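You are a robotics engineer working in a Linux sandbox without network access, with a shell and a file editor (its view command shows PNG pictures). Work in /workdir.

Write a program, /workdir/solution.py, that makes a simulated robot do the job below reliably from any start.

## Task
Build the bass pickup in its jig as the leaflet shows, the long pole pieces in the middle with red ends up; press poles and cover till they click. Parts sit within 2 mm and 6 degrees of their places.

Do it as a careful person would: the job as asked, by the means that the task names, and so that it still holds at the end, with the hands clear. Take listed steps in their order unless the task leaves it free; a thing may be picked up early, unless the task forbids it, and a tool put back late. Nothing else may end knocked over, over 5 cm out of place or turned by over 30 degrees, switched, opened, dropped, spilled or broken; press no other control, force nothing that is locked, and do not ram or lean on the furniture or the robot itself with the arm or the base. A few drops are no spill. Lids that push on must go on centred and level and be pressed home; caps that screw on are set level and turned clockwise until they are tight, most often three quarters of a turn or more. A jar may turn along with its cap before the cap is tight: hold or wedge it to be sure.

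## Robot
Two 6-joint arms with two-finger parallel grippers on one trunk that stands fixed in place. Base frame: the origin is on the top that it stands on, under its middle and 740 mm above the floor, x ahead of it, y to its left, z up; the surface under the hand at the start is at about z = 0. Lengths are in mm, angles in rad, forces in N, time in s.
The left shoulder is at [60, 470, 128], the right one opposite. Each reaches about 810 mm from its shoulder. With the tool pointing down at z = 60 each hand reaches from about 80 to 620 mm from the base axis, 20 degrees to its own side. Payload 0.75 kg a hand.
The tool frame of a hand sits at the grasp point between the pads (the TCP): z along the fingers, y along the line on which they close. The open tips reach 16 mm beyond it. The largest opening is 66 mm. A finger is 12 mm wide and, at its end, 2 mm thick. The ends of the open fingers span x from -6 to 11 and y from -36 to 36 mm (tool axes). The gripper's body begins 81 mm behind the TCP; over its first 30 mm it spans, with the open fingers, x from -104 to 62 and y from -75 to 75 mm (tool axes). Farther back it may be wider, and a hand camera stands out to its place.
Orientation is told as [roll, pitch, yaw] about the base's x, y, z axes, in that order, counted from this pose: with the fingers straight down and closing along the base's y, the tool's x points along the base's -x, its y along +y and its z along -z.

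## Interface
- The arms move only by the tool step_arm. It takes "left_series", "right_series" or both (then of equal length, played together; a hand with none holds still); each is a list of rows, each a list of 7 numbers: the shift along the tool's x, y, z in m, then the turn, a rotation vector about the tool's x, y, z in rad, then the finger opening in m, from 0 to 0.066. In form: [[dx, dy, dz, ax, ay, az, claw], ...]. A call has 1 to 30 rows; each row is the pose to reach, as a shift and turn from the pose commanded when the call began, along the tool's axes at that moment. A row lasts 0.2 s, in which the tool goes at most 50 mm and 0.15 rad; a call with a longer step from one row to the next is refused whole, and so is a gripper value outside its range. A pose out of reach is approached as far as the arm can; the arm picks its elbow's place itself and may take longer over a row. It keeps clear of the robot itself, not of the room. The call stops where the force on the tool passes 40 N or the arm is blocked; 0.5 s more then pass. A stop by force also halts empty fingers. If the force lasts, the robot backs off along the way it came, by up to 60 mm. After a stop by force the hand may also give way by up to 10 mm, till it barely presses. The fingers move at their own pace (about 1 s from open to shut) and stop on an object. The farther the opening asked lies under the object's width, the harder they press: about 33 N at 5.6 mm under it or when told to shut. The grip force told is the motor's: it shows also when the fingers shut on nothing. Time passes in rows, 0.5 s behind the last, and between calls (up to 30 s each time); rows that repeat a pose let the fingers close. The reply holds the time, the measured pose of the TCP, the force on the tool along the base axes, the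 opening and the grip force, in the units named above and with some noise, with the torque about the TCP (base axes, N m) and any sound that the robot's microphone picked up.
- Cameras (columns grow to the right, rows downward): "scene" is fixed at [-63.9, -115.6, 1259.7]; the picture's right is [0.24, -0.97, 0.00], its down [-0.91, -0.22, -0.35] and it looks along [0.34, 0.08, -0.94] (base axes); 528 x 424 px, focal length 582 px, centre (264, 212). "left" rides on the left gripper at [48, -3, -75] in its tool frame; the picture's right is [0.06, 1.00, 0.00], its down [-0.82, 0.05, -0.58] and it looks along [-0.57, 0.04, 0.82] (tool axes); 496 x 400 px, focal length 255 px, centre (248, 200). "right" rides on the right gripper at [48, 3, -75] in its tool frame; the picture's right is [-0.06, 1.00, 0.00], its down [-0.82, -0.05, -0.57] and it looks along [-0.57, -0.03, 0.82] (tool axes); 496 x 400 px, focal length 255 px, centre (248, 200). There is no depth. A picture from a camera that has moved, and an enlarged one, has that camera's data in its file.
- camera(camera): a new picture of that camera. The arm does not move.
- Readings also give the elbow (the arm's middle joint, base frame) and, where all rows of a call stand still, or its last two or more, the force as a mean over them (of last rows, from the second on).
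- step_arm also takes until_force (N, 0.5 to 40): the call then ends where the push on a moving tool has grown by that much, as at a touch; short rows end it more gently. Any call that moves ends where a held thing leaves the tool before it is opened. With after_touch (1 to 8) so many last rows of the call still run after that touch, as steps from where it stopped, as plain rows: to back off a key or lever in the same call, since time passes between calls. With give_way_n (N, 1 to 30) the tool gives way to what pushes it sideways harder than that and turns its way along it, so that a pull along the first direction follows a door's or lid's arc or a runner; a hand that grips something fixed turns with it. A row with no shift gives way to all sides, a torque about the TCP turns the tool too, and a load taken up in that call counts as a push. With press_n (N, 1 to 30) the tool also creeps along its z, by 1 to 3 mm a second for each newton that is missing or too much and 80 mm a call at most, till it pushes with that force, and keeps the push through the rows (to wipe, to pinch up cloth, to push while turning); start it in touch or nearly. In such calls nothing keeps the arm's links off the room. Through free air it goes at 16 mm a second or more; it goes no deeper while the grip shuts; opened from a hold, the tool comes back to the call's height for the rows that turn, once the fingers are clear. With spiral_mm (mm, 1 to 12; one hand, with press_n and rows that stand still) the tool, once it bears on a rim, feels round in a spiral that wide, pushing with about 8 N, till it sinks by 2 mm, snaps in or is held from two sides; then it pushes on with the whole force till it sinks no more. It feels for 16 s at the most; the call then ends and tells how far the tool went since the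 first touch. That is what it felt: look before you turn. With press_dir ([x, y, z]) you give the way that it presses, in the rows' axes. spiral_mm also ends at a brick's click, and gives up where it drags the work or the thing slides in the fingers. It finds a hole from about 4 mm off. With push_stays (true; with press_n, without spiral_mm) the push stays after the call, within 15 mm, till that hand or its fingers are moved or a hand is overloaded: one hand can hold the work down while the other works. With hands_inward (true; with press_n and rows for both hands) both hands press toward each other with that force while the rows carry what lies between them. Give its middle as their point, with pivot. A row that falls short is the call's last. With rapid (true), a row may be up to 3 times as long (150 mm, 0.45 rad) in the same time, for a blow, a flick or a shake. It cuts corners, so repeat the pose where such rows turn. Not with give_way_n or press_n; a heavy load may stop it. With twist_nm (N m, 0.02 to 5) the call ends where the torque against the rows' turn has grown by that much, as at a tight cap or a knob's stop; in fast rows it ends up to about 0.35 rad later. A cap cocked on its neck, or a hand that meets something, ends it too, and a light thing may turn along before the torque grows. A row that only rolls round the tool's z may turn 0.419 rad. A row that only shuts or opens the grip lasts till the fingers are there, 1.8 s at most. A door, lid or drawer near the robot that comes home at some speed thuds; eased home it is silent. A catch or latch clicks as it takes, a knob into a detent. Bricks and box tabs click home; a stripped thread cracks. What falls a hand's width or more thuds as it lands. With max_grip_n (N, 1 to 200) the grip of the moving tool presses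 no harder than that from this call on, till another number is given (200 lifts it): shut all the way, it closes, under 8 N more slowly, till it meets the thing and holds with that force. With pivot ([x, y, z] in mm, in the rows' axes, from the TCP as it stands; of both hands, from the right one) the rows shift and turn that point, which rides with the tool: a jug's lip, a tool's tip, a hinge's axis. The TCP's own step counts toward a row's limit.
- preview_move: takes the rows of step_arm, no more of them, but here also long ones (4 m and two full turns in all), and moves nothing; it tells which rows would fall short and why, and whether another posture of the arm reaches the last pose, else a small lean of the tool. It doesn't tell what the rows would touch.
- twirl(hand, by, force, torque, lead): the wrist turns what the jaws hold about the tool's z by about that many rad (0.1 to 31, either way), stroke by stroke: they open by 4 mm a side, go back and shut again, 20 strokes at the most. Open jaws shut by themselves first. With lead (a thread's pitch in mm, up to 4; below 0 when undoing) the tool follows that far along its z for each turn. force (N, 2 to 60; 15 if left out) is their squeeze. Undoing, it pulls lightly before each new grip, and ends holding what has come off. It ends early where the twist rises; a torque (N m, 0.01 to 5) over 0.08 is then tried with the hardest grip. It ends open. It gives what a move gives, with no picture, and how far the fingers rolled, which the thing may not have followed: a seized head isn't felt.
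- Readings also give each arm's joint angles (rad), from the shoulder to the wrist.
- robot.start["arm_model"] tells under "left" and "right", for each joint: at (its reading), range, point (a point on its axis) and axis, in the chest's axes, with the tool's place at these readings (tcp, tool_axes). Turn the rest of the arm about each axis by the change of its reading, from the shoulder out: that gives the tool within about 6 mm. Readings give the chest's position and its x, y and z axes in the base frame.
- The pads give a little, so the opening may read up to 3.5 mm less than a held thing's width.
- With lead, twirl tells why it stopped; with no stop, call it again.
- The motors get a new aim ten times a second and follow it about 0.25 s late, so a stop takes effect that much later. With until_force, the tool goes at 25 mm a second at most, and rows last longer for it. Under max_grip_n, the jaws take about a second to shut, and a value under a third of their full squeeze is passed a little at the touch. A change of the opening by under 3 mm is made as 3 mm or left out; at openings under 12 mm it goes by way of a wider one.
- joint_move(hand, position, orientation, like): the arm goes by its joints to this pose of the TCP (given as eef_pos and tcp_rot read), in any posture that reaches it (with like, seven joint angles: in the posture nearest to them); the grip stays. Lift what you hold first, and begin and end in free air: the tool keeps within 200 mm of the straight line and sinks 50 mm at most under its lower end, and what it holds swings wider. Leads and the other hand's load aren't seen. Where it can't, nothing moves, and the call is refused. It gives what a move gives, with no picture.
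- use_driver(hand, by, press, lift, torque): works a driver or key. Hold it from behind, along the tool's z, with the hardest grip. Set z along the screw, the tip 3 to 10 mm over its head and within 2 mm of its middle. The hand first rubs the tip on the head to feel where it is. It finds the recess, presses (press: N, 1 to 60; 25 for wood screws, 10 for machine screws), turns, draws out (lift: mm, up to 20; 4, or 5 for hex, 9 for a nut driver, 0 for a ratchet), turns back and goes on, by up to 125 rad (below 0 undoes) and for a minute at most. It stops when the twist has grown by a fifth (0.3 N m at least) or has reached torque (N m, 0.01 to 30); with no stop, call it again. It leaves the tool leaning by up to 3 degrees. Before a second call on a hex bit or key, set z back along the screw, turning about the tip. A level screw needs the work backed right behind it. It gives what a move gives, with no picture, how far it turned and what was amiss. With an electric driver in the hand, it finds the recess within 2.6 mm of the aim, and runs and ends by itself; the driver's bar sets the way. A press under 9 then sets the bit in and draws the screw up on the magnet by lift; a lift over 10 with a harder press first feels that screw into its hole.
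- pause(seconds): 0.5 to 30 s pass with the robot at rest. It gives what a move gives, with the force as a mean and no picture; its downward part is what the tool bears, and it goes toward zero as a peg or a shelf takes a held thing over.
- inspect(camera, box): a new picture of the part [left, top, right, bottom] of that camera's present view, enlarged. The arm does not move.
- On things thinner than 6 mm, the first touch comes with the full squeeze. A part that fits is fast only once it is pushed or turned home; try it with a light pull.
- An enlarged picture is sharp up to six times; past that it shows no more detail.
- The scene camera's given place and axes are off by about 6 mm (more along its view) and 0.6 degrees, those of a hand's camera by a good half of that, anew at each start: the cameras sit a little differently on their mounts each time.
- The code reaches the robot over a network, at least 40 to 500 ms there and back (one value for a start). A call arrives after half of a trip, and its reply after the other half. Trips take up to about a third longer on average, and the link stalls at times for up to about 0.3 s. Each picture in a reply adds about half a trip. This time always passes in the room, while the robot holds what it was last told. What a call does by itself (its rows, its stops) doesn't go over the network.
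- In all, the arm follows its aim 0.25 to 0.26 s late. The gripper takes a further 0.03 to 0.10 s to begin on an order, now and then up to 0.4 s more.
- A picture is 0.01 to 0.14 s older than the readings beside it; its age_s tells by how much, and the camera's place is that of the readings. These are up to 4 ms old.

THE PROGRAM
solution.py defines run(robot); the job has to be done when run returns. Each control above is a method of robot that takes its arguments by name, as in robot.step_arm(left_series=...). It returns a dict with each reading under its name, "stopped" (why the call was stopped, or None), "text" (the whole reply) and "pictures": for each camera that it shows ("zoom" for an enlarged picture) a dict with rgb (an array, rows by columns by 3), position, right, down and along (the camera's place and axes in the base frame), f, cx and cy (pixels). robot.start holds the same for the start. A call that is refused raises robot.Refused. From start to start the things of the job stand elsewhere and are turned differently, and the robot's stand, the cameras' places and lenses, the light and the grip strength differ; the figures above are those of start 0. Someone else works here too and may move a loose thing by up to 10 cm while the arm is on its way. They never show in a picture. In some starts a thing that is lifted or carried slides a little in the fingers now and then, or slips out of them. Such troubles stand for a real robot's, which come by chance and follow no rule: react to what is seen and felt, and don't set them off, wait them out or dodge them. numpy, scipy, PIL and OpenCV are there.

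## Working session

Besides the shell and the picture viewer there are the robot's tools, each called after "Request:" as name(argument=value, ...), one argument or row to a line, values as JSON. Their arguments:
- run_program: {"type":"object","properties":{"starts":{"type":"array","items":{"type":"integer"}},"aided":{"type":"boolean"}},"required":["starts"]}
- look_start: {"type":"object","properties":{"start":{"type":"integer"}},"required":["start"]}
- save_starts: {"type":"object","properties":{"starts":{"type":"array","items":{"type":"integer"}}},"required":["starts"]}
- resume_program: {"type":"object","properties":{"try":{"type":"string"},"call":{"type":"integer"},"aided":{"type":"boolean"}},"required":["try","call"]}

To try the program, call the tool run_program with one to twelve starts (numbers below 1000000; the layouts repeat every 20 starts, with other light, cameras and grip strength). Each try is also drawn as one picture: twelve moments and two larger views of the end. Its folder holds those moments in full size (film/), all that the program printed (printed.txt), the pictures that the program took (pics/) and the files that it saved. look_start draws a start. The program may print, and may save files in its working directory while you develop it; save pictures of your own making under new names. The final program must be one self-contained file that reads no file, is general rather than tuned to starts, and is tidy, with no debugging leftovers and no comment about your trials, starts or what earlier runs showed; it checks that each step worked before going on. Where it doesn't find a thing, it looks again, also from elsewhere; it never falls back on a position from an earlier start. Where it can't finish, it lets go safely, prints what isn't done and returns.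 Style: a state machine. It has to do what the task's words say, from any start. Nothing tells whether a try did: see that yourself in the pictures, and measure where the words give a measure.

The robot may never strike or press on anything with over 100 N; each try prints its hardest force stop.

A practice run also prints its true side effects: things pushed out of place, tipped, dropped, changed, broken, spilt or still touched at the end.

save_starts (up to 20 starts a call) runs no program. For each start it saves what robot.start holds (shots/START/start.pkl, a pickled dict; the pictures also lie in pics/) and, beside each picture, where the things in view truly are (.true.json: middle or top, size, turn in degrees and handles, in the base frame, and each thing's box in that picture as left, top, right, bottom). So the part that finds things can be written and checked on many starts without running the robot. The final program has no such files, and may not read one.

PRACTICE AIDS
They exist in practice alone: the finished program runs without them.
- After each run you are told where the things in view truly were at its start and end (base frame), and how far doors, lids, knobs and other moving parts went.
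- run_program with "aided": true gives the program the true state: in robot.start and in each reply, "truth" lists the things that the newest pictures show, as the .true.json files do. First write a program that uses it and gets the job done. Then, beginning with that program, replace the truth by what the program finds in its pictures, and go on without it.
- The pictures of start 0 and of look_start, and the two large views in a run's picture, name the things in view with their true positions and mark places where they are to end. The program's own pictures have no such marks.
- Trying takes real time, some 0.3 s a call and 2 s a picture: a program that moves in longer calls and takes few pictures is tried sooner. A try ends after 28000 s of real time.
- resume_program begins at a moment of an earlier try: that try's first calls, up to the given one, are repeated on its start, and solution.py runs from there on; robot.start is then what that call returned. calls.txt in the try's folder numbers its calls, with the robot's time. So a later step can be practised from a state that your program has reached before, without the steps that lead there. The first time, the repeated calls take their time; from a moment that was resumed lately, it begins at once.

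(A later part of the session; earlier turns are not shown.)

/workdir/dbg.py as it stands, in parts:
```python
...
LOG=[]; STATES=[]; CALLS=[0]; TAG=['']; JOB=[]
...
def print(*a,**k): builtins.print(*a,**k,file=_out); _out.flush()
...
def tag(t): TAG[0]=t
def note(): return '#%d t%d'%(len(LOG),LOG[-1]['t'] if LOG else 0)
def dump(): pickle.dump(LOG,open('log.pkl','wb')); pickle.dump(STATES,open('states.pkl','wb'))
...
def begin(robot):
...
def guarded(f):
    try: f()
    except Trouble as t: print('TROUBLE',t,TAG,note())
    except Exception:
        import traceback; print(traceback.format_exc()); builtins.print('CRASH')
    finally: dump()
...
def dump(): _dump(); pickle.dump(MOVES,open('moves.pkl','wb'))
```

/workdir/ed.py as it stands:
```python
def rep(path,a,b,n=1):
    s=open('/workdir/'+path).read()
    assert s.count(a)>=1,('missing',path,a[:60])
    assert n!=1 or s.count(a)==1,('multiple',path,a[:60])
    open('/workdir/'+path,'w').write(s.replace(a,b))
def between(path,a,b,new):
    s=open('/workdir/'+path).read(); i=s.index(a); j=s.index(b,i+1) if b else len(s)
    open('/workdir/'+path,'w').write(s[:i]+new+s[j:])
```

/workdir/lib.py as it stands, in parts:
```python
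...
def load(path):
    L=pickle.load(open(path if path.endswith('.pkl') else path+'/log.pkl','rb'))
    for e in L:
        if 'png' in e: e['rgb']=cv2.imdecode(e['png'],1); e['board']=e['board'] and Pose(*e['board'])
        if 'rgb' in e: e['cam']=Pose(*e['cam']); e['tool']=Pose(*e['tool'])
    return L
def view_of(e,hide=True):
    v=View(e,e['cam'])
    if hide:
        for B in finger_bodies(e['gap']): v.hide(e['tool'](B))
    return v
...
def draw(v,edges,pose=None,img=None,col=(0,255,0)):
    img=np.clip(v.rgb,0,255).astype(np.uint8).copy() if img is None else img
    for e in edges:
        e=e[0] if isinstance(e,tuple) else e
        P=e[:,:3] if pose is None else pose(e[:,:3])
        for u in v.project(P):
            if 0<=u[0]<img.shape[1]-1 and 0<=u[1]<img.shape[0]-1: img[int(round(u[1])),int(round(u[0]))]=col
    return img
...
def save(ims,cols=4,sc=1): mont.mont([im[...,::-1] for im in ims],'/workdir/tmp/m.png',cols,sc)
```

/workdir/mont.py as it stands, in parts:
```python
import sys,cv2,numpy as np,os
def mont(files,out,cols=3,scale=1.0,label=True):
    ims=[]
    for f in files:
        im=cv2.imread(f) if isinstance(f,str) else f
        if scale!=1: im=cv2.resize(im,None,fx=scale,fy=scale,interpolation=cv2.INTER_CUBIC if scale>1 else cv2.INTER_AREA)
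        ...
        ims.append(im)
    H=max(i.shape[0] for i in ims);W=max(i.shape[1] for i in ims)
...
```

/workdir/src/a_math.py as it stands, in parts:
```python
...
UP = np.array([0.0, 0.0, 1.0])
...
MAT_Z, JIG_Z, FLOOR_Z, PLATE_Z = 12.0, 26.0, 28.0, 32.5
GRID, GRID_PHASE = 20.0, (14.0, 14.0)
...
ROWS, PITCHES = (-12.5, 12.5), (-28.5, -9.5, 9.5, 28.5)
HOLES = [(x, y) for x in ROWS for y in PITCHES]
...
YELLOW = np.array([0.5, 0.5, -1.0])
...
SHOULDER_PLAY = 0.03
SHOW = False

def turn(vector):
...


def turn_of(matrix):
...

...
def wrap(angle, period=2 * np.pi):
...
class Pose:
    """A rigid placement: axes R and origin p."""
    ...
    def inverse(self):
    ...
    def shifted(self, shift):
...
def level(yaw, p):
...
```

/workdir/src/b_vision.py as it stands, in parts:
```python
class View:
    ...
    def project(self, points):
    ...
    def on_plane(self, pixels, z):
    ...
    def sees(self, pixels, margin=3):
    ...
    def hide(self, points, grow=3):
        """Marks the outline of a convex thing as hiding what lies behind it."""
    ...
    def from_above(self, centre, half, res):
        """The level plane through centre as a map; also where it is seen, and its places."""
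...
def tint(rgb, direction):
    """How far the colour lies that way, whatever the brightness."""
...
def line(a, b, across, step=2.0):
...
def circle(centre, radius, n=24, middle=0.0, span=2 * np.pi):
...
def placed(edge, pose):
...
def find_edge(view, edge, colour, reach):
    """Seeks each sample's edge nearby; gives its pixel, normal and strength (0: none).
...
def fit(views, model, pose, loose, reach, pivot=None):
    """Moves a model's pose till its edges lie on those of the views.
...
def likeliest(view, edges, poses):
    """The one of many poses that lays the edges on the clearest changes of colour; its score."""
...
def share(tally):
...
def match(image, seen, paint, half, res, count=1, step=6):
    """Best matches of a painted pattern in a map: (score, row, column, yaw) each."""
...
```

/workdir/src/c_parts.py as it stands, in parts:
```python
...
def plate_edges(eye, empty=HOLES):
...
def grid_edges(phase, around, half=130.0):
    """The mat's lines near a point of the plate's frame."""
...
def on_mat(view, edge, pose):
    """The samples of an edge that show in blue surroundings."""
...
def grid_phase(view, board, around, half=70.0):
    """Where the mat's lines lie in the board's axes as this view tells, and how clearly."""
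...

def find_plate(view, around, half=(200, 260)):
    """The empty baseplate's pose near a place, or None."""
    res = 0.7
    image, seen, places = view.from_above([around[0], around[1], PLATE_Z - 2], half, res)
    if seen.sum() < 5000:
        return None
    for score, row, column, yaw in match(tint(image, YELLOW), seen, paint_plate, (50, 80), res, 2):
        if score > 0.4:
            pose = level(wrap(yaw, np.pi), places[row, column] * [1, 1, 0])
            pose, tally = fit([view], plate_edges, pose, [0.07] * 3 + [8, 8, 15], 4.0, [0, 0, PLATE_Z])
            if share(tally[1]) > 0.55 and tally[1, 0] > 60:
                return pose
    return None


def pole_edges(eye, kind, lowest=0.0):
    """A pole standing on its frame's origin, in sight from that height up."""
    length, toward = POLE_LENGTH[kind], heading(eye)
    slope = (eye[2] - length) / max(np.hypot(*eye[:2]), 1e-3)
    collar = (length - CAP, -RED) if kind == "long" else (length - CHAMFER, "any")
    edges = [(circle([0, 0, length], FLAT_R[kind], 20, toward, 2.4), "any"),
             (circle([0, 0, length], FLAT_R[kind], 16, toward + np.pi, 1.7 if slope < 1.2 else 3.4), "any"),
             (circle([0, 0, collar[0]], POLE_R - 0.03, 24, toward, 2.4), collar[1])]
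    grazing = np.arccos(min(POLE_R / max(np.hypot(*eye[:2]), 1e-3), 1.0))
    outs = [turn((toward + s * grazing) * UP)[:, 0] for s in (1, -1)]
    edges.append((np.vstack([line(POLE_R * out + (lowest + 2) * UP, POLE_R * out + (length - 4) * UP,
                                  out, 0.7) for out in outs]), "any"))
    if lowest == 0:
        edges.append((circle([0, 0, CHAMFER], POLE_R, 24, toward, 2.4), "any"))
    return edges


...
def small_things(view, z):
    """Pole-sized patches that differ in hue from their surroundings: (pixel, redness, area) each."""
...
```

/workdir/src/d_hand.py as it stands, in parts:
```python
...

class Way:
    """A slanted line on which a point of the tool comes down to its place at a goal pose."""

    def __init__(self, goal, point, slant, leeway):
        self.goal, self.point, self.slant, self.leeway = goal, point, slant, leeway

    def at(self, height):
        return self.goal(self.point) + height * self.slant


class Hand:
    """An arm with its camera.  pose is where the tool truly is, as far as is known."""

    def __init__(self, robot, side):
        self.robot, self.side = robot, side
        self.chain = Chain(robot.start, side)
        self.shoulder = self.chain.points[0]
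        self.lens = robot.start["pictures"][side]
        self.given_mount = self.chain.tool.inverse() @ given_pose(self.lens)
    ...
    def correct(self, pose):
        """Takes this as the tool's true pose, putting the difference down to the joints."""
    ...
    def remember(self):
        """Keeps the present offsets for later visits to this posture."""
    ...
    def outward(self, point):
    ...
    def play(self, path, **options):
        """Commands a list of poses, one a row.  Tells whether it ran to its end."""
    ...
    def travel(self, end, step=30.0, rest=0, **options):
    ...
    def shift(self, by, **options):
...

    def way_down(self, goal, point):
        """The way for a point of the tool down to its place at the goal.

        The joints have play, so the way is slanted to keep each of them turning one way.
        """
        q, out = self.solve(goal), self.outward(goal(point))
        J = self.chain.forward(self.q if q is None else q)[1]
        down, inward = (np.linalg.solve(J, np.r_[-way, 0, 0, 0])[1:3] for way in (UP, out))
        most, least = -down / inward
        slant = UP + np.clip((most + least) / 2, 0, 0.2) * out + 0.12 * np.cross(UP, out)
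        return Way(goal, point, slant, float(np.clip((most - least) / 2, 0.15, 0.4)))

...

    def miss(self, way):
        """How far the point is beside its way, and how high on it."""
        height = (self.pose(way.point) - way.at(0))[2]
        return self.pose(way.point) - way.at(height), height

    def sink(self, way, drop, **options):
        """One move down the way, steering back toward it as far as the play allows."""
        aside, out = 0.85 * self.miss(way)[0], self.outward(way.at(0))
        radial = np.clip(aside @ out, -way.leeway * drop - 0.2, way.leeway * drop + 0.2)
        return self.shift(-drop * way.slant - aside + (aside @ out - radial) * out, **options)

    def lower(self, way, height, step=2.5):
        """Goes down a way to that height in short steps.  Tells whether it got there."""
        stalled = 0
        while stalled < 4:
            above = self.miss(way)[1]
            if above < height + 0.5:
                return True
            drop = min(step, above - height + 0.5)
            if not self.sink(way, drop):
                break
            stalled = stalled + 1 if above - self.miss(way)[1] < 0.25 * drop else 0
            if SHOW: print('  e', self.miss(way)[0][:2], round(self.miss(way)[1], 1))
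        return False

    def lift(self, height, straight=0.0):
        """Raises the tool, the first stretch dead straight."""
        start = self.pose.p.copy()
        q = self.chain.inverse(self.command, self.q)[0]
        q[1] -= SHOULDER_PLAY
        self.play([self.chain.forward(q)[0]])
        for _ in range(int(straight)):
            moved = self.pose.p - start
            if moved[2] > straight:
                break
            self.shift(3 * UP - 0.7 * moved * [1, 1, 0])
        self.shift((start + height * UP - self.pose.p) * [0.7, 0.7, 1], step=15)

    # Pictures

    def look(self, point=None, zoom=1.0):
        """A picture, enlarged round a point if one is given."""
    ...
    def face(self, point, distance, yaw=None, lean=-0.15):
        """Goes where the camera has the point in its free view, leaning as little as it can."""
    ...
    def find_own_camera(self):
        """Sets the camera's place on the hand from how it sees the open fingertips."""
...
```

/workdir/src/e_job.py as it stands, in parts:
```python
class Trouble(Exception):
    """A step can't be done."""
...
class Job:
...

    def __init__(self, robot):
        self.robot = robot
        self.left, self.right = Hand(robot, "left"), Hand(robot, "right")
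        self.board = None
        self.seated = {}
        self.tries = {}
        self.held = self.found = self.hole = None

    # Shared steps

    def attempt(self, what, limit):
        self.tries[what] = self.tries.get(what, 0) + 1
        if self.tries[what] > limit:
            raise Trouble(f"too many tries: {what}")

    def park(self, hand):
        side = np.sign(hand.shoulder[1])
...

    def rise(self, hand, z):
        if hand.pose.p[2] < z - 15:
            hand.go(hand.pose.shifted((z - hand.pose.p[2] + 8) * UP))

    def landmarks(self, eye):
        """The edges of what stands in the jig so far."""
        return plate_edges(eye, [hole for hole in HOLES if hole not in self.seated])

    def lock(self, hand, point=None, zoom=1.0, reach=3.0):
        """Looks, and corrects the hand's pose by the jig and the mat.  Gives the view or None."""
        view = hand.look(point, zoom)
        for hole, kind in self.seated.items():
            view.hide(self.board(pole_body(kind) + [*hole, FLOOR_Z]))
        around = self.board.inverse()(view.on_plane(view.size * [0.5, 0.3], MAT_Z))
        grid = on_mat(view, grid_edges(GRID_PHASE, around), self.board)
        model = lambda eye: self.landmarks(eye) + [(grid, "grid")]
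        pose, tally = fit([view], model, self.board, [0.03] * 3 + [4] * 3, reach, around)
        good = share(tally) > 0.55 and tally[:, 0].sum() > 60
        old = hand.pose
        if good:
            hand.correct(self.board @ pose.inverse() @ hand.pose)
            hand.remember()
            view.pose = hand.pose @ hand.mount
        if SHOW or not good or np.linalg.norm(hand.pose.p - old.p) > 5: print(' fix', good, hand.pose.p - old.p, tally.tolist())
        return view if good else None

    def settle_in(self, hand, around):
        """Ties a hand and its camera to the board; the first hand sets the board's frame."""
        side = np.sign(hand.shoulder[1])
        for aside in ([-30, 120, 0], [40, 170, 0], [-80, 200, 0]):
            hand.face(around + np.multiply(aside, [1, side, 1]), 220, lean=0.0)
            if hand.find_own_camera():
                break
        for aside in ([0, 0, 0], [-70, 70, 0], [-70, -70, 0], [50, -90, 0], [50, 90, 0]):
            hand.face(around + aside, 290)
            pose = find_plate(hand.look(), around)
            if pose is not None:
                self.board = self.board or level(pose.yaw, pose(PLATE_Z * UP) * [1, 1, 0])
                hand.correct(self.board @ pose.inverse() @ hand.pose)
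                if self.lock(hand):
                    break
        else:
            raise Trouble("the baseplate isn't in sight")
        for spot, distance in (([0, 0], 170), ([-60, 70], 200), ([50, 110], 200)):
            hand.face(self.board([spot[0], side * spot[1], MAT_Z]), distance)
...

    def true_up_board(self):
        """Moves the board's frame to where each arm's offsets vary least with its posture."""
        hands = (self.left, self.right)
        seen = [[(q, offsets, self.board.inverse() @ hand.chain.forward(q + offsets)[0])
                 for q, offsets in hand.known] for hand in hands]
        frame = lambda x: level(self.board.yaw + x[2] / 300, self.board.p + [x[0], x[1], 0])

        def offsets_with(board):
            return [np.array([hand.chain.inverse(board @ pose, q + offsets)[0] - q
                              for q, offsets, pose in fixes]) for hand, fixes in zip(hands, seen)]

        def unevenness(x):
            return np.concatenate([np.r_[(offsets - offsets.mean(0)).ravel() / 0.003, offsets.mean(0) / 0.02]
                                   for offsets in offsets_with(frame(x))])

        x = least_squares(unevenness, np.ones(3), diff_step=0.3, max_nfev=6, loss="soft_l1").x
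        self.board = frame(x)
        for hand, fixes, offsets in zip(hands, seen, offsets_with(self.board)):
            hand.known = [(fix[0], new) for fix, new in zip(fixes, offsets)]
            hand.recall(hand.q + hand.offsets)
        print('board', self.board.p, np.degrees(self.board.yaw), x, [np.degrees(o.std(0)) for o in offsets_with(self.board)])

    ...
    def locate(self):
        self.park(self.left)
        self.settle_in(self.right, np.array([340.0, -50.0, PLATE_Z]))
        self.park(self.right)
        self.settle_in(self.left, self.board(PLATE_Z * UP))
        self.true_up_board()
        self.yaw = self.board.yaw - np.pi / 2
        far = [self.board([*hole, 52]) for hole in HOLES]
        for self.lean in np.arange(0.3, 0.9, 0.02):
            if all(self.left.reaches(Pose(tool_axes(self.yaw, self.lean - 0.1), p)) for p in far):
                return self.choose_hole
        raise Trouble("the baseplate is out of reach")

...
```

View /workdir/tmp/m.png

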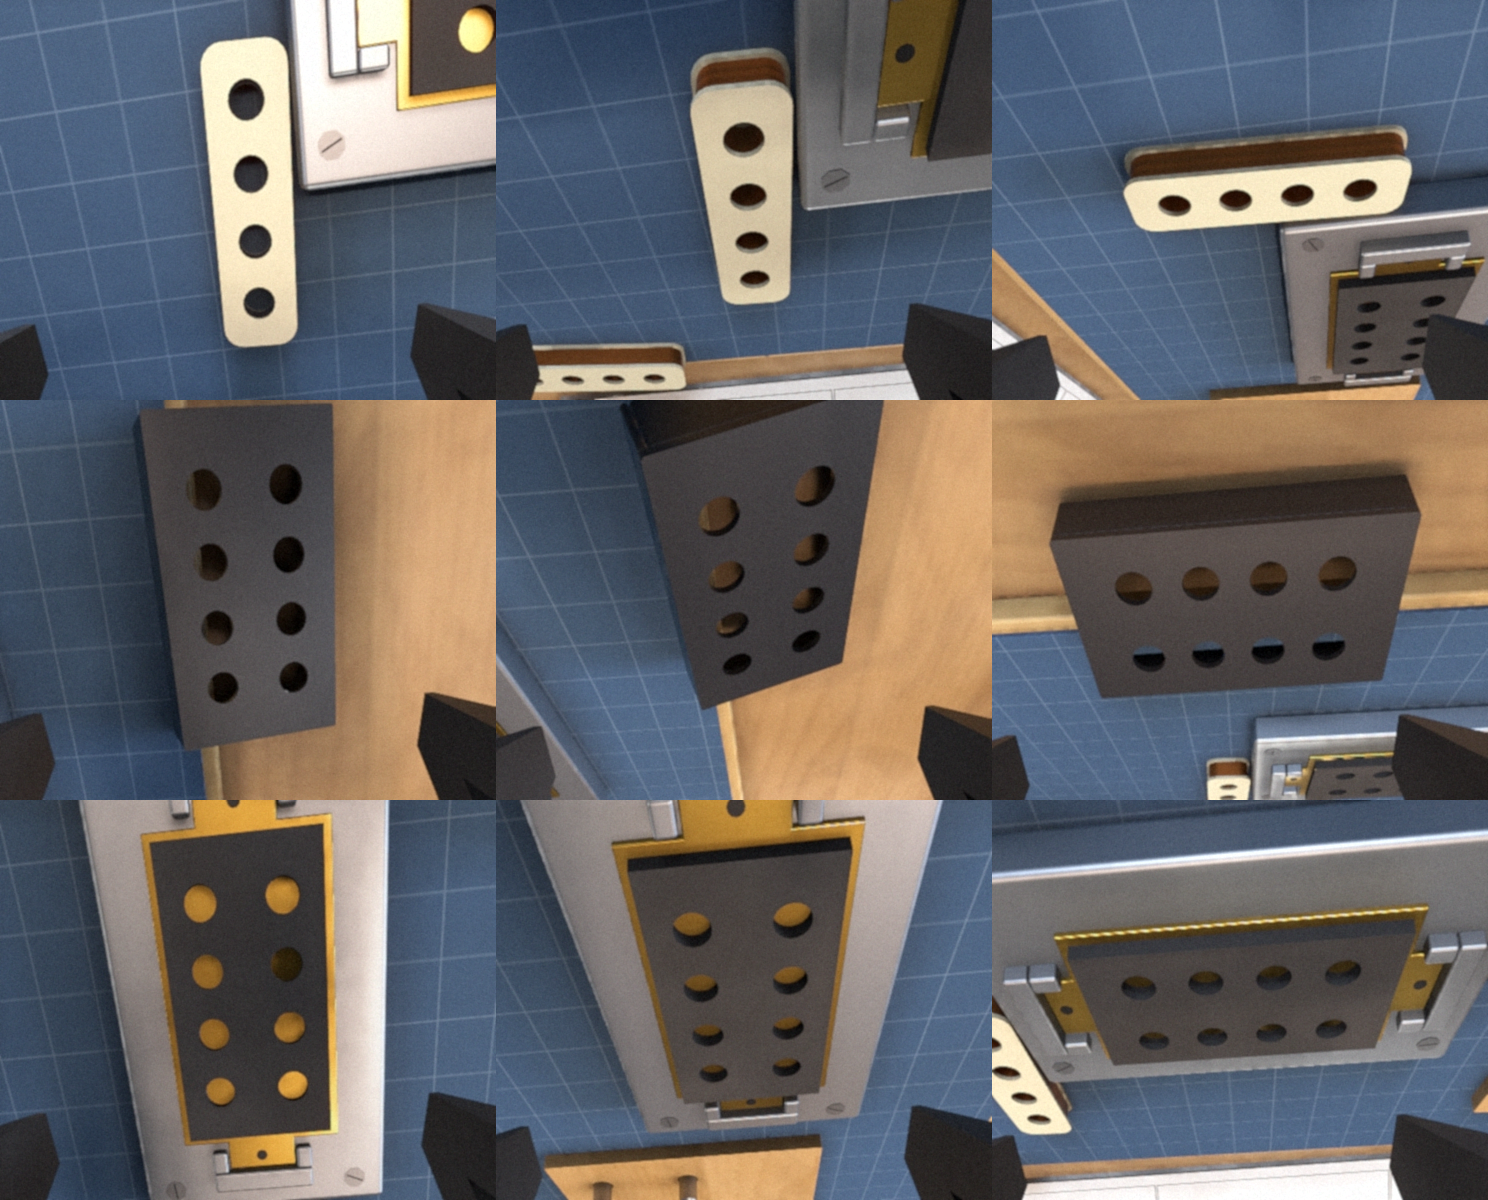

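```bash
cd /workdir && cat > an4.py <<'E'
from lib import *
import json
def rectdist(P,pose,a,b):
    x=np.abs(pose.inverse()(P)[...,:2])-[a,b]; return np.linalg.norm(np.maximum(x,0),axis=-1)
for s in range(20):
    T=[]
    for f in sorted(glob.glob('shots/%d/pics/*.true.json'%s)):
        for t in json.load(open(f))['things']:
            if not any(t['name']==u['name'] and t.get('centre')==u.get('centre') for u in T): T.append(t)
    by=lambda n:[t for t in T if n in t['name']]
    pl=by('baseplate')[0]['centre']; ps=lambda t:level(np.radians(t['yaw']),t['centre'])
    out='%2d'%s
    for c in by('coil'):
        obs=[('jig',level(0,pl),44,74),('rack',level(0,np.add(pl,[35,173,0])),65,65)]+[('coil',ps(o),42.5,12) for o in by('coil') if o is not c]+[('cov',ps(o),48,28) for o in by('cover')]
        cl=[]
        for u in (-24,-12,0,12,24):
            P=ps(c)(np.array([[u+d,v,0] for d in(-7,0,7) for v in(-12,12)])); cl.append(min(rectdist(P,o[1],o[2],o[3]).min() for o in obs))
        out+=' | %s y%d t%d %s'%(np.array(c['centre']).astype(int),c['yaw'],c['tilt'],np.minimum(cl,30).astype(int))
    for c in by('cover'): out+=' | cov %s y%d t%d'%(np.array(c['centre']).astype(int),c['yaw'],c['tilt'])
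    print(out)
E
python3 an4.py
cat > an5.py <<'E'
from lib import *
def rounded(a,b,z,r):
    return [line([s*a,r-b,z],[s*a,b-r,z],[s,0,0],1.5) for s in(1,-1)]+[line([r-a,s*b,z],[a-r,s*b,z],[0,s,0],1.5) for s in(1,-1)]
def resid(v,edge,pose,colour='any',reach=4):
    e=placed(edge,pose); e=e[v.sees(v.project(e[:,:3]))]
    if not len(e): return np.nan
    f,a,s=find_edge(v,e,colour,reach); m=np.sum((f-v.project(e[:,:3]))*a,1)
    sc=np.abs(np.sum((v.project(e[:,:3]+e[:,6:]*.1)-v.project(e[:,:3]))*a,1))/.1
    m=(m/sc)[s>0.03]
    return np.median(m) if len(m)>3 else np.nan
L=load('runs/015_start0'); Z=[e for e in L if e['tag'] and e['f']>400]; ims=[]
holes=lambda H,z,r:[circle([x,y,z],r,24) for x,y in H]
for e in Z:
    v=view_of(e)
    if e['tag']=='baseplate':
        B,t=fit([v],plate_edges,e['board'],[.01]*3+[2]*3,1.5,[0,0,32]); E=rounded(44,74,26,3)+rounded(28,48,28,2)
        print('jig',np.array([resid(v,x,B,reach=5) for x in E]),B.inverse()(v.pose.p)); ims.append(draw(v,E,B)); continue
    if e['tag']=='coil': H=[(0,y) for y in PITCHES]; a,b,h,r=12,42.5,12,5; P=level(np.radians(87),[387.5,-144,12])
    else: H=HOLES; a,b,h,r=28,48,19,1; P=Pose(turn([0,-.3,0]),[208,-136,8.5])
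    E=rounded(a,b,h,r)+holes(H,h,5.1)
    tries=[Pose(turn([0,0,w])@P.R,P.p+[x,y,0]) for x in np.arange(-14,14,.7) for y in np.arange(-14,14,.7) for w in (-.04,0,.04)]
    P=likeliest(v,[(np.vstack(E),'any')],tries)[0]
    P,t=fit([v],lambda eye:[(np.vstack(E),'any')],P,[.05]*3+[3,3,8],2,h*UP)
    print(e['tag'],np.array([resid(v,x,P) for x in E]),P.p,np.degrees(P.tilt).round(1),t[0],P.inverse()(v.pose.p)); ims.append(draw(v,E+rounded(a,b,0,r),P))
save(ims,3,1)
E
python3 an5.py
```

```text
 0 | [ 393 -140   18] y-3 t0 [ 2  3  3 10 22] | [ 486 -223   18] y-98 t0 [30 30 30 30 30] | cov [ 211 -132   18] y-89 t17
 1 | [455   8  18] y-61 t0 [17 29 30 30 30] | [449 -99  18] y-15 t0 [26 30 30 30 30] | cov [ 226 -181   22] y-127 t0
 2 | [ 426 -265   18] y57 t0 [30 30 30 30 30] | [ 522 -209    6] y91 t0 [30 30 30 30 30] | cov [ 227 -237   22] y59 t0
 3 | [ 424 -179   18] y-121 t0 [30 30 30 30 30] | [429 -33  18] y65 t0 [16 21 26 30 30] | cov [ 214 -196   20] y-143 t11
 4 | [ 442 -180   18] y-105 t0 [30 30 30 30 30] | [449 -29  18] y97 t0 [30 30 30 30 30] | cov [ 222 -201   21] y-150 t12
 5 | [452  27  18] y11 t0 [30 30 30 30 30] | [ 468 -190   18] y105 t0 [30 30 30 30 30] | cov [ 205 -116   18] y111 t11
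 6 | [450 -73  18] y-48 t0 [30 30 30 30 30] | [ 441 -209   18] y-10 t0 [30 30 30 30 30] | cov [ 211 -236   19] y-77 t14
 7 | [481  10  18] y-11 t0 [30 30 30 30 30] | [ 378 -215   18] y-95 t0 [30 30 30 30 30] | cov [ 258 -202   22] y108 t0
 8 | [ 330 -308   18] y-49 t0 [30 30 30 30 30] | [ 430 -168   18] y143 t0 [30 30 30 30 30]
 9 | [ 401 -192   18] y20 t0 [30 30 30 30 30] | [477   5  18] y-169 t0 [30 30 30 30 30] | cov [ 266 -284   22] y180 t0
10 | [ 487 -133   18] y127 t0 [30 30 30 30 30] | [468  90  18] y100 t0 [14 12  9  7  5] | cov [ 228 -174   22] y-169 t0
11 | [ 386 -209   18] y-78 t0 [30 30 30 30 30] | [443 -30  18] y90 t0 [30 30 30 30 30] | cov [ 237 -278   22] y-21 t0
12 | [ 465 -248   18] y59 t0 [30 30 30 30 30] | [ 465 -101   18] y96 t0 [30 30 30 30 30] | cov [ 195 -214   16] y-84 t13
13 | [463  17  18] y123 t0 [30 30 30 25 14] | [ 378 -215   18] y-95 t0 [30 30 30 30 30] | cov [ 227 -170   22] y89 t0
14 | [483  96  18] y126 t0 [30 30 24 17 10] | [489 -98  18] y-48 t0 [30 30 30 30 30] | cov [ 261 -304   22] y-102 t0
15 | [ 494 -122   18] y81 t0 [30 30 30 30 30] | [ 378 -215   18] y-95 t0 [30 30 30 30 30] | cov [ 272 -193   22] y13 t0
16 | [ 479 -164   18] y-103 t0 [30 30 30 30 30] | [ 403 -251   18] y-46 t0 [30 30 30 30 30] | cov [ 241 -157   22] y-152 t0
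17 | [ 471 -142   18] y-133 t0 [30 30 30 30 30] | [ 448 -261   18] y12 t0 [30 30 30 30 30] | cov [ 205 -245   17] y88 t14
18 | [ 432 -126   18] y-110 t0 [30 30 30 30 30] | [ 358 -309   18] y-153 t0 [30 30 30 30 30] | cov [ 235 -367   20] y-88 t13
19 | [ 441 -132   18] y126 t0 [30 30 30 30 24] | [464 -13  18] y-157 t0 [30 30 30 30 30] | cov [ 299 -247   22] y-112 t0
coil [-0.01 -0.01  0.11  0.12 -0.14 -0.14 -0.12 -0.1 ] [ 389.69 -142.51   12.02] 0.7 [214 214] [  2.8   11.21 192.48]
coil [-0.01 -0.    0.02 -0.01 -0.46 -0.84 -0.79 -0.35] [ 388.96 -142.6    11.82] 1.0 [171 214] [  3.85 129.26 129.81]
coil [-0.03  0.02 -0.   -0.01 -0.71 -0.69 -0.46 -0.48] [ 379.88 -143.78    6.2 ] 3.0 [162 214] [-139.51   -0.85  134.75]
cover [ 0.02 -0.   -0.   -0.02 -0.01 -0.05 -0.06 -0.08  0.06 -0.   -0.   -0.09] [ 209.84 -138.96    7.94] 17.2 [381 384] [ 55.18 -14.22 200.06]
cover [-0.   -0.01 -0.07 -0.   -0.18 -0.28 -0.16 -0.23 -0.25 -0.25 -0.11 -0.32] [ 204.71 -145.99    5.32] 16.8 [230 369] [  38.32 -125.02  132.32]
cover [ 0.01 -0.   -0.02 -0.02  0.08  0.1   0.1   0.07  0.01 -0.01  0.01 -0.  ] [ 214.15 -137.15   10.73] 17.2 [381 388] [-108.65   -0.47  162.46]
jig [ 0.6   0.7  -0.36   nan -0.26 -0.14 -1.66 -0.04] [ -2.84 -16.27 223.7 ]
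jig [ 0.36  0.29 -0.58   nan -0.25 -0.22  3.25  0.13] [   2.52 -130.05  152.95]
jig [-0.56 -0.62 -0.33  1.19   nan -0.68 -1.21 -1.33] [-144.76   -1.33  142.66]
```

View /workdir/tmp/m.png

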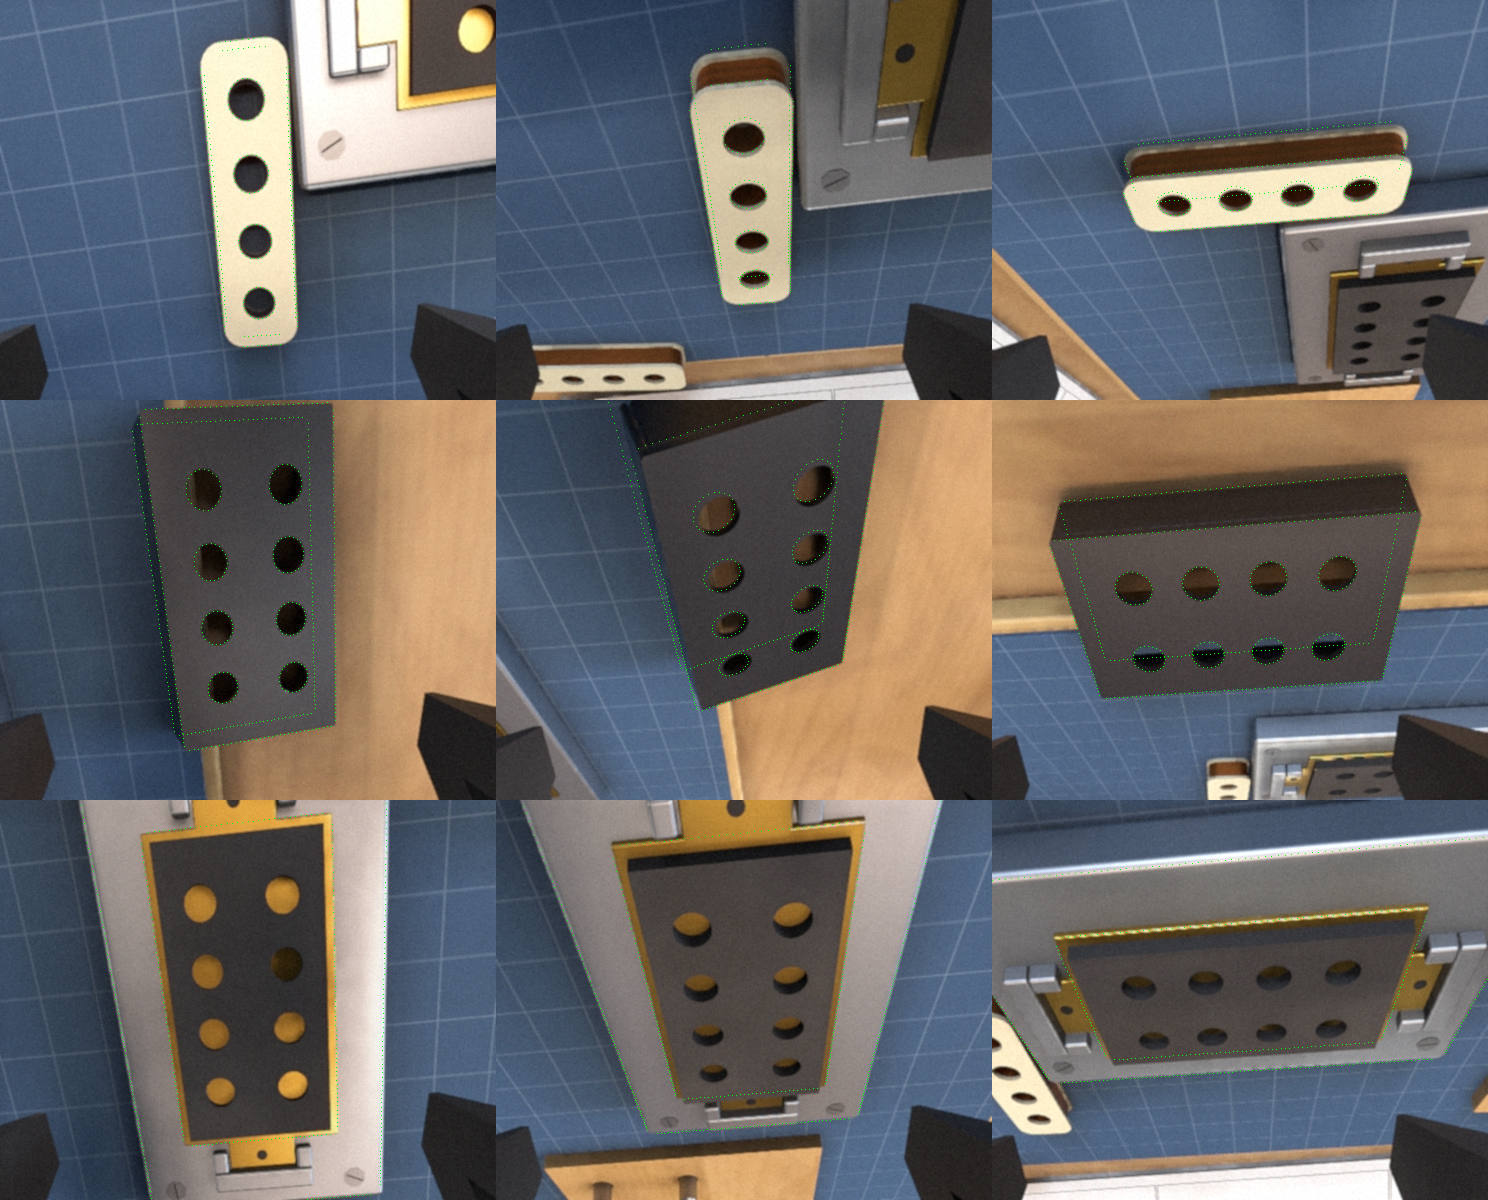

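```bash
cd /workdir
python3 - <<'E'
from ed import *
between('src/d_hand.py','class Way:','class Hand:','''class Way:
    """The path on which a point of the tool comes down to its place at a goal pose.

    The last stretch follows axis.  Above it the path slants, which keeps the joints
    turning one way, out of their play.
    """

    def __init__(self, hand, goal, point, axis=UP, straight=0.0):
        self.goal, self.point, self.straight = goal, point, straight
        self.axis, self.out = axis / axis[2], hand.outward(goal(point))
        self.slant = 0.2 * self.out + 0.1 * np.cross(UP, self.out)

    def at(self, height):
        return self.goal(self.point) + height * self.axis + max(height - self.straight, 0) * self.slant


''')
between('src/d_hand.py','    def way_down(self','    def lift(self','''    def miss(self, way):
        """How far the point is beside its way, and how high on it."""
        height = (self.pose(way.point) - way.at(0))[2]
        return self.pose(way.point) - way.at(height), height

    def align(self, way, height):
        """Turns the tool as at the way's goal and puts the point at that height."""
        step = way.at(height) - self.pose.p - way.goal.R @ way.point
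        self.travel(Pose(way.goal.R @ self.pose.R.T @ self.command.R, self.command.p + step))

    def askew(self, way):
        return np.linalg.norm(turn_of(way.goal.R @ self.pose.R.T))

    def hover(self, way, height):
        """Comes to about that height on a way, from above.  Tells whether it is there."""
        self.go(way.goal.shifted(way.at(height + 32) - way.at(0)))
        self.shift(way.at(height + 16) - self.pose(way.point), step=12)
        self.align(way, height + 8)
        self.lower(way, height, 4.0)
        aside, above = self.miss(way)
        return np.linalg.norm(aside) < 5 and abs(above - height) < 8

    def lower(self, way, height, step=2.5, give=6.0):
        """Steers down a way to that height in short steps.  Tells whether it got there.

        It gives up once the command has run on by give mm without the tool following.
        """
        lags = [self.reading.p[2] - self.command.p[2]]
        for _ in range(40):
            aside, above = self.miss(way)
            if above < height + 0.5:
                return True
            drop = min(step, above - height + 0.3)
            if not self.shift(way.at(above - drop) - way.at(above) - STEERING * aside):
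                break
            lags.append(self.reading.p[2] - self.command.p[2])
            if lags[-1] - np.percentile(lags, 25) > give:
                break
        return False

''')
rep('src/a_math.py','SHOW = False','STEERING = 0.65\nSHOW = False')
between('src/e_job.py','    def landmarks(self','    def true_up_board','''    def landmarks(self, eye):
        """The edges that the baseplate shows to an eye, if that is near and high enough."""
        edges = plate_edges(eye, [hole for hole in HOLES if hole not in self.seated and hole[0] not in self.wound])
        clear = eye[2] - PLATE_Z > 0.5 * np.hypot(*eye[:2]) and not self.covered
        return edges if clear else [(edge[:0], colour) for edge, colour in edges]

    def screen(self, view, hand):
        """Marks what is hidden by the parts in the jig and in the hand."""
        for hole, kind in self.seated.items():
            view.hide(self.board(kind.body + [*hole, FLOOR_Z]))
        for row in self.wound:
            view.hide(self.board(COIL.body + [row, 0, PLATE_Z]))
        if self.held is not None and hand is self.hand:
            view.hide((hand.pose @ self.held)(self.part.body))

    def lock(self, hand, point=None, zoom=1.0, wide=False):
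        """Looks, and corrects the hand's pose by the baseplate and the mat.  Gives the view or None."""
        view = hand.look(point, zoom)
        self.screen(view, hand)
        pose = fit_board(view, self.board, self.landmarks, wide)
        if pose is None:
            return None
        old = hand.pose
        hand.correct(self.board @ pose.inverse() @ hand.pose)
        hand.remember()
        view.pose = hand.pose @ hand.mount
        if np.linalg.norm(hand.pose.p - old.p) > 4: print(' fix', hand.side, hand.pose.p - old.p, note())
        return view

    def sight_plate(self, hand, around):
        """Seeks the baseplate from several places.  Gives its pose as the hand has it."""
        for aside in ([0, 0, 0], [-70, 70, 0], [-70, -70, 0], [50, -90, 0], [50, 90, 0]):
            if hand.face(around + aside, 290):
                view = hand.look()
                pose = find_plate(view, around, self.landmarks)
                if pose is not None:
                    return pose
        raise Trouble("the baseplate isn't in sight")

    def settle_in(self, hand, around):
        """Ties a hand and its camera to the board; the first hand sets the board's frame."""
        self.use(hand)
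        side = np.sign(hand.shoulder[1])
        for aside in ([-30, 120, 0], [40, 170, 0], [-80, 200, 0]):
            hand.face(around + np.multiply(aside, [1, side, 1]), 220, lean=0.0)
            if hand.find_own_camera():
                break
        pose = self.sight_plate(hand, around)
        self.board = self.board or level(pose.yaw, pose(PLATE_Z * UP) * [1, 1, 0])
        hand.correct(self.board @ pose.inverse() @ hand.pose)
        self.lock(hand)
        for spot, distance in (([0, 0], 230), ([0, 0], 170), ([-60, 50], 200), ([0, 90], 200), ([60, 110], 200)):
            hand.face(self.board([spot[0], side * spot[1], MAT_Z]), distance)
            self.lock(hand, wide=True)
        if len(hand.known) < 2:
            raise Trouble("the mat can't be made out")

''')
between('src/e_job.py','    def __init__(self, robot):','    # Shared','''    def __init__(self, robot):
        self.robot = robot
        self.left, self.right = Hand(robot, "left"), Hand(robot, "right")
        self.hand = self.left
        self.board = None
        self.seated, self.wound, self.covered = {}, [], False
        self.tries = {}
        self.part = self.held = self.found = self.place = None

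''')
rep('src/e_job.py','    def rise(self','''    def use(self, hand):
        """Makes this the hand at work and takes the other out of its way."""
        if hand is not self.hand:
            self.rise(self.hand, 150)
            self.park(self.hand)
        self.hand = hand
        return hand

    def rise(self''')
between('src/e_job.py','        self.park(self.left)\n        self.settle','        self.true_up','''        self.settle_in(self.right, np.array([340.0, -50.0, PLATE_Z]))
        self.settle_in(self.left, self.board(PLATE_Z * UP))
''')
between('src/c_parts.py','def find_plate(','def pole_edges','''def fit_board(view, board, landmarks, wide):
    """The board's pose as a view tells it, from a guess that is a few mm off (wide: up to 9), or None."""
    around = board.inverse()(view.on_plane(view.size * [0.5, 0.3], MAT_Z))
    if wide:
        phase, clear = grid_phase(view, board, around)
        board = board @ Pose(p=[*wrap(phase - GRID_PHASE, GRID), 0]) if clear > 2 else board
    grid = on_mat(view, grid_edges(GRID_PHASE, around), board)
    model = lambda eye: landmarks(eye) + [(grid, "grid")]
    pose, tally = fit([view], model, board, [0.03] * 3 + [4] * 3, 5.0 if wide else 2.5, around)
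    plate, mat = tally[:-1].sum(0), tally[-1]
    good = share(tally) > 0.6 and plate[0] + mat[0] > 60 and (plate[1] < 40 or share(plate) > 0.55)
    if not good: print(' no fix', tally.tolist(), note())
    return pose if good else None


def find_plate(view, around, landmarks):
    """The baseplate's pose near a place, or None."""
    res = 0.7
    image, seen, places = view.from_above([around[0], around[1], PLATE_Z - 2], (200, 260), res)
    if seen.sum() < 5000:
        return None
    for score, row, column, yaw in match(tint(image, YELLOW), seen, paint_plate, (50, 80), res, 2):
        if score > 0.4:
            pose = level(wrap(yaw, np.pi), places[row, column] * [1, 1, 0])
            pose, tally = fit([view], landmarks, pose, [0.07] * 3 + [8, 8, 15], 4.0, [0, 0, PLATE_Z])
            if share(tally) > 0.55 and tally[:, 0].sum() > 60:
                return pose
    return None


''')
E
cat > e2.py <<'E'
def run(robot):
    job,state=begin(robot); R=job.right; L=job.left
    def go():
        job.locate()
        T=robot.start['truth']; T=T['things'] if isinstance(T,dict) else T
        pickle.dump(T,open('truth.pkl','wb'))
        tag('poles')
        for spot in ([35,173],[100,120],[-60,150],[0,40]):
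            L.face(job.board([*spot,MAT_Z]),260,job.yaw+.4); v=job.lock(L,wide=True)
            if spot[0]==100:
                for px,red,area in small_things(v or L.look(),20)[:0]: pass
                L.look(job.board([114,143,16]),6)
        job.use(R)
        for spot in ([110,-110],[110,70],[-110,-150],[0,-200]):
            tag('survey'); print(R.face(job.board([*spot,MAT_Z]),330,job.board.yaw),end=' '); job.lock(R,wide=True)
            r=robot.camera(camera='right')['truth']; r=r['things'] if isinstance(r,dict) else r
            for t in r:
                if t['name'] in('pickup coil','pickup cover') and abs(t['centre'][0]-job.board.p[0]-spot[0])<90:
                    tag(t['name'][7:]); R.look(np.array(t['centre']),3.2); LOG[-1]['truth']=t
    guarded(go)
E
./build.sh dbg.py e2.py; python3 -c "
import pickle; s=pickle.load(open('shots/0/start.pkl','rb')); print(s['arm_model']['right']['range'])"
```

```text
[[-3.05433, 3.05433], [-1.81514, 1.22173], [0.0, 0.0], [0.03491, 3.10669], [-3.05433, 3.05433], [-1.8326, 2.19911], [-3.05433, 3.05433]]
```

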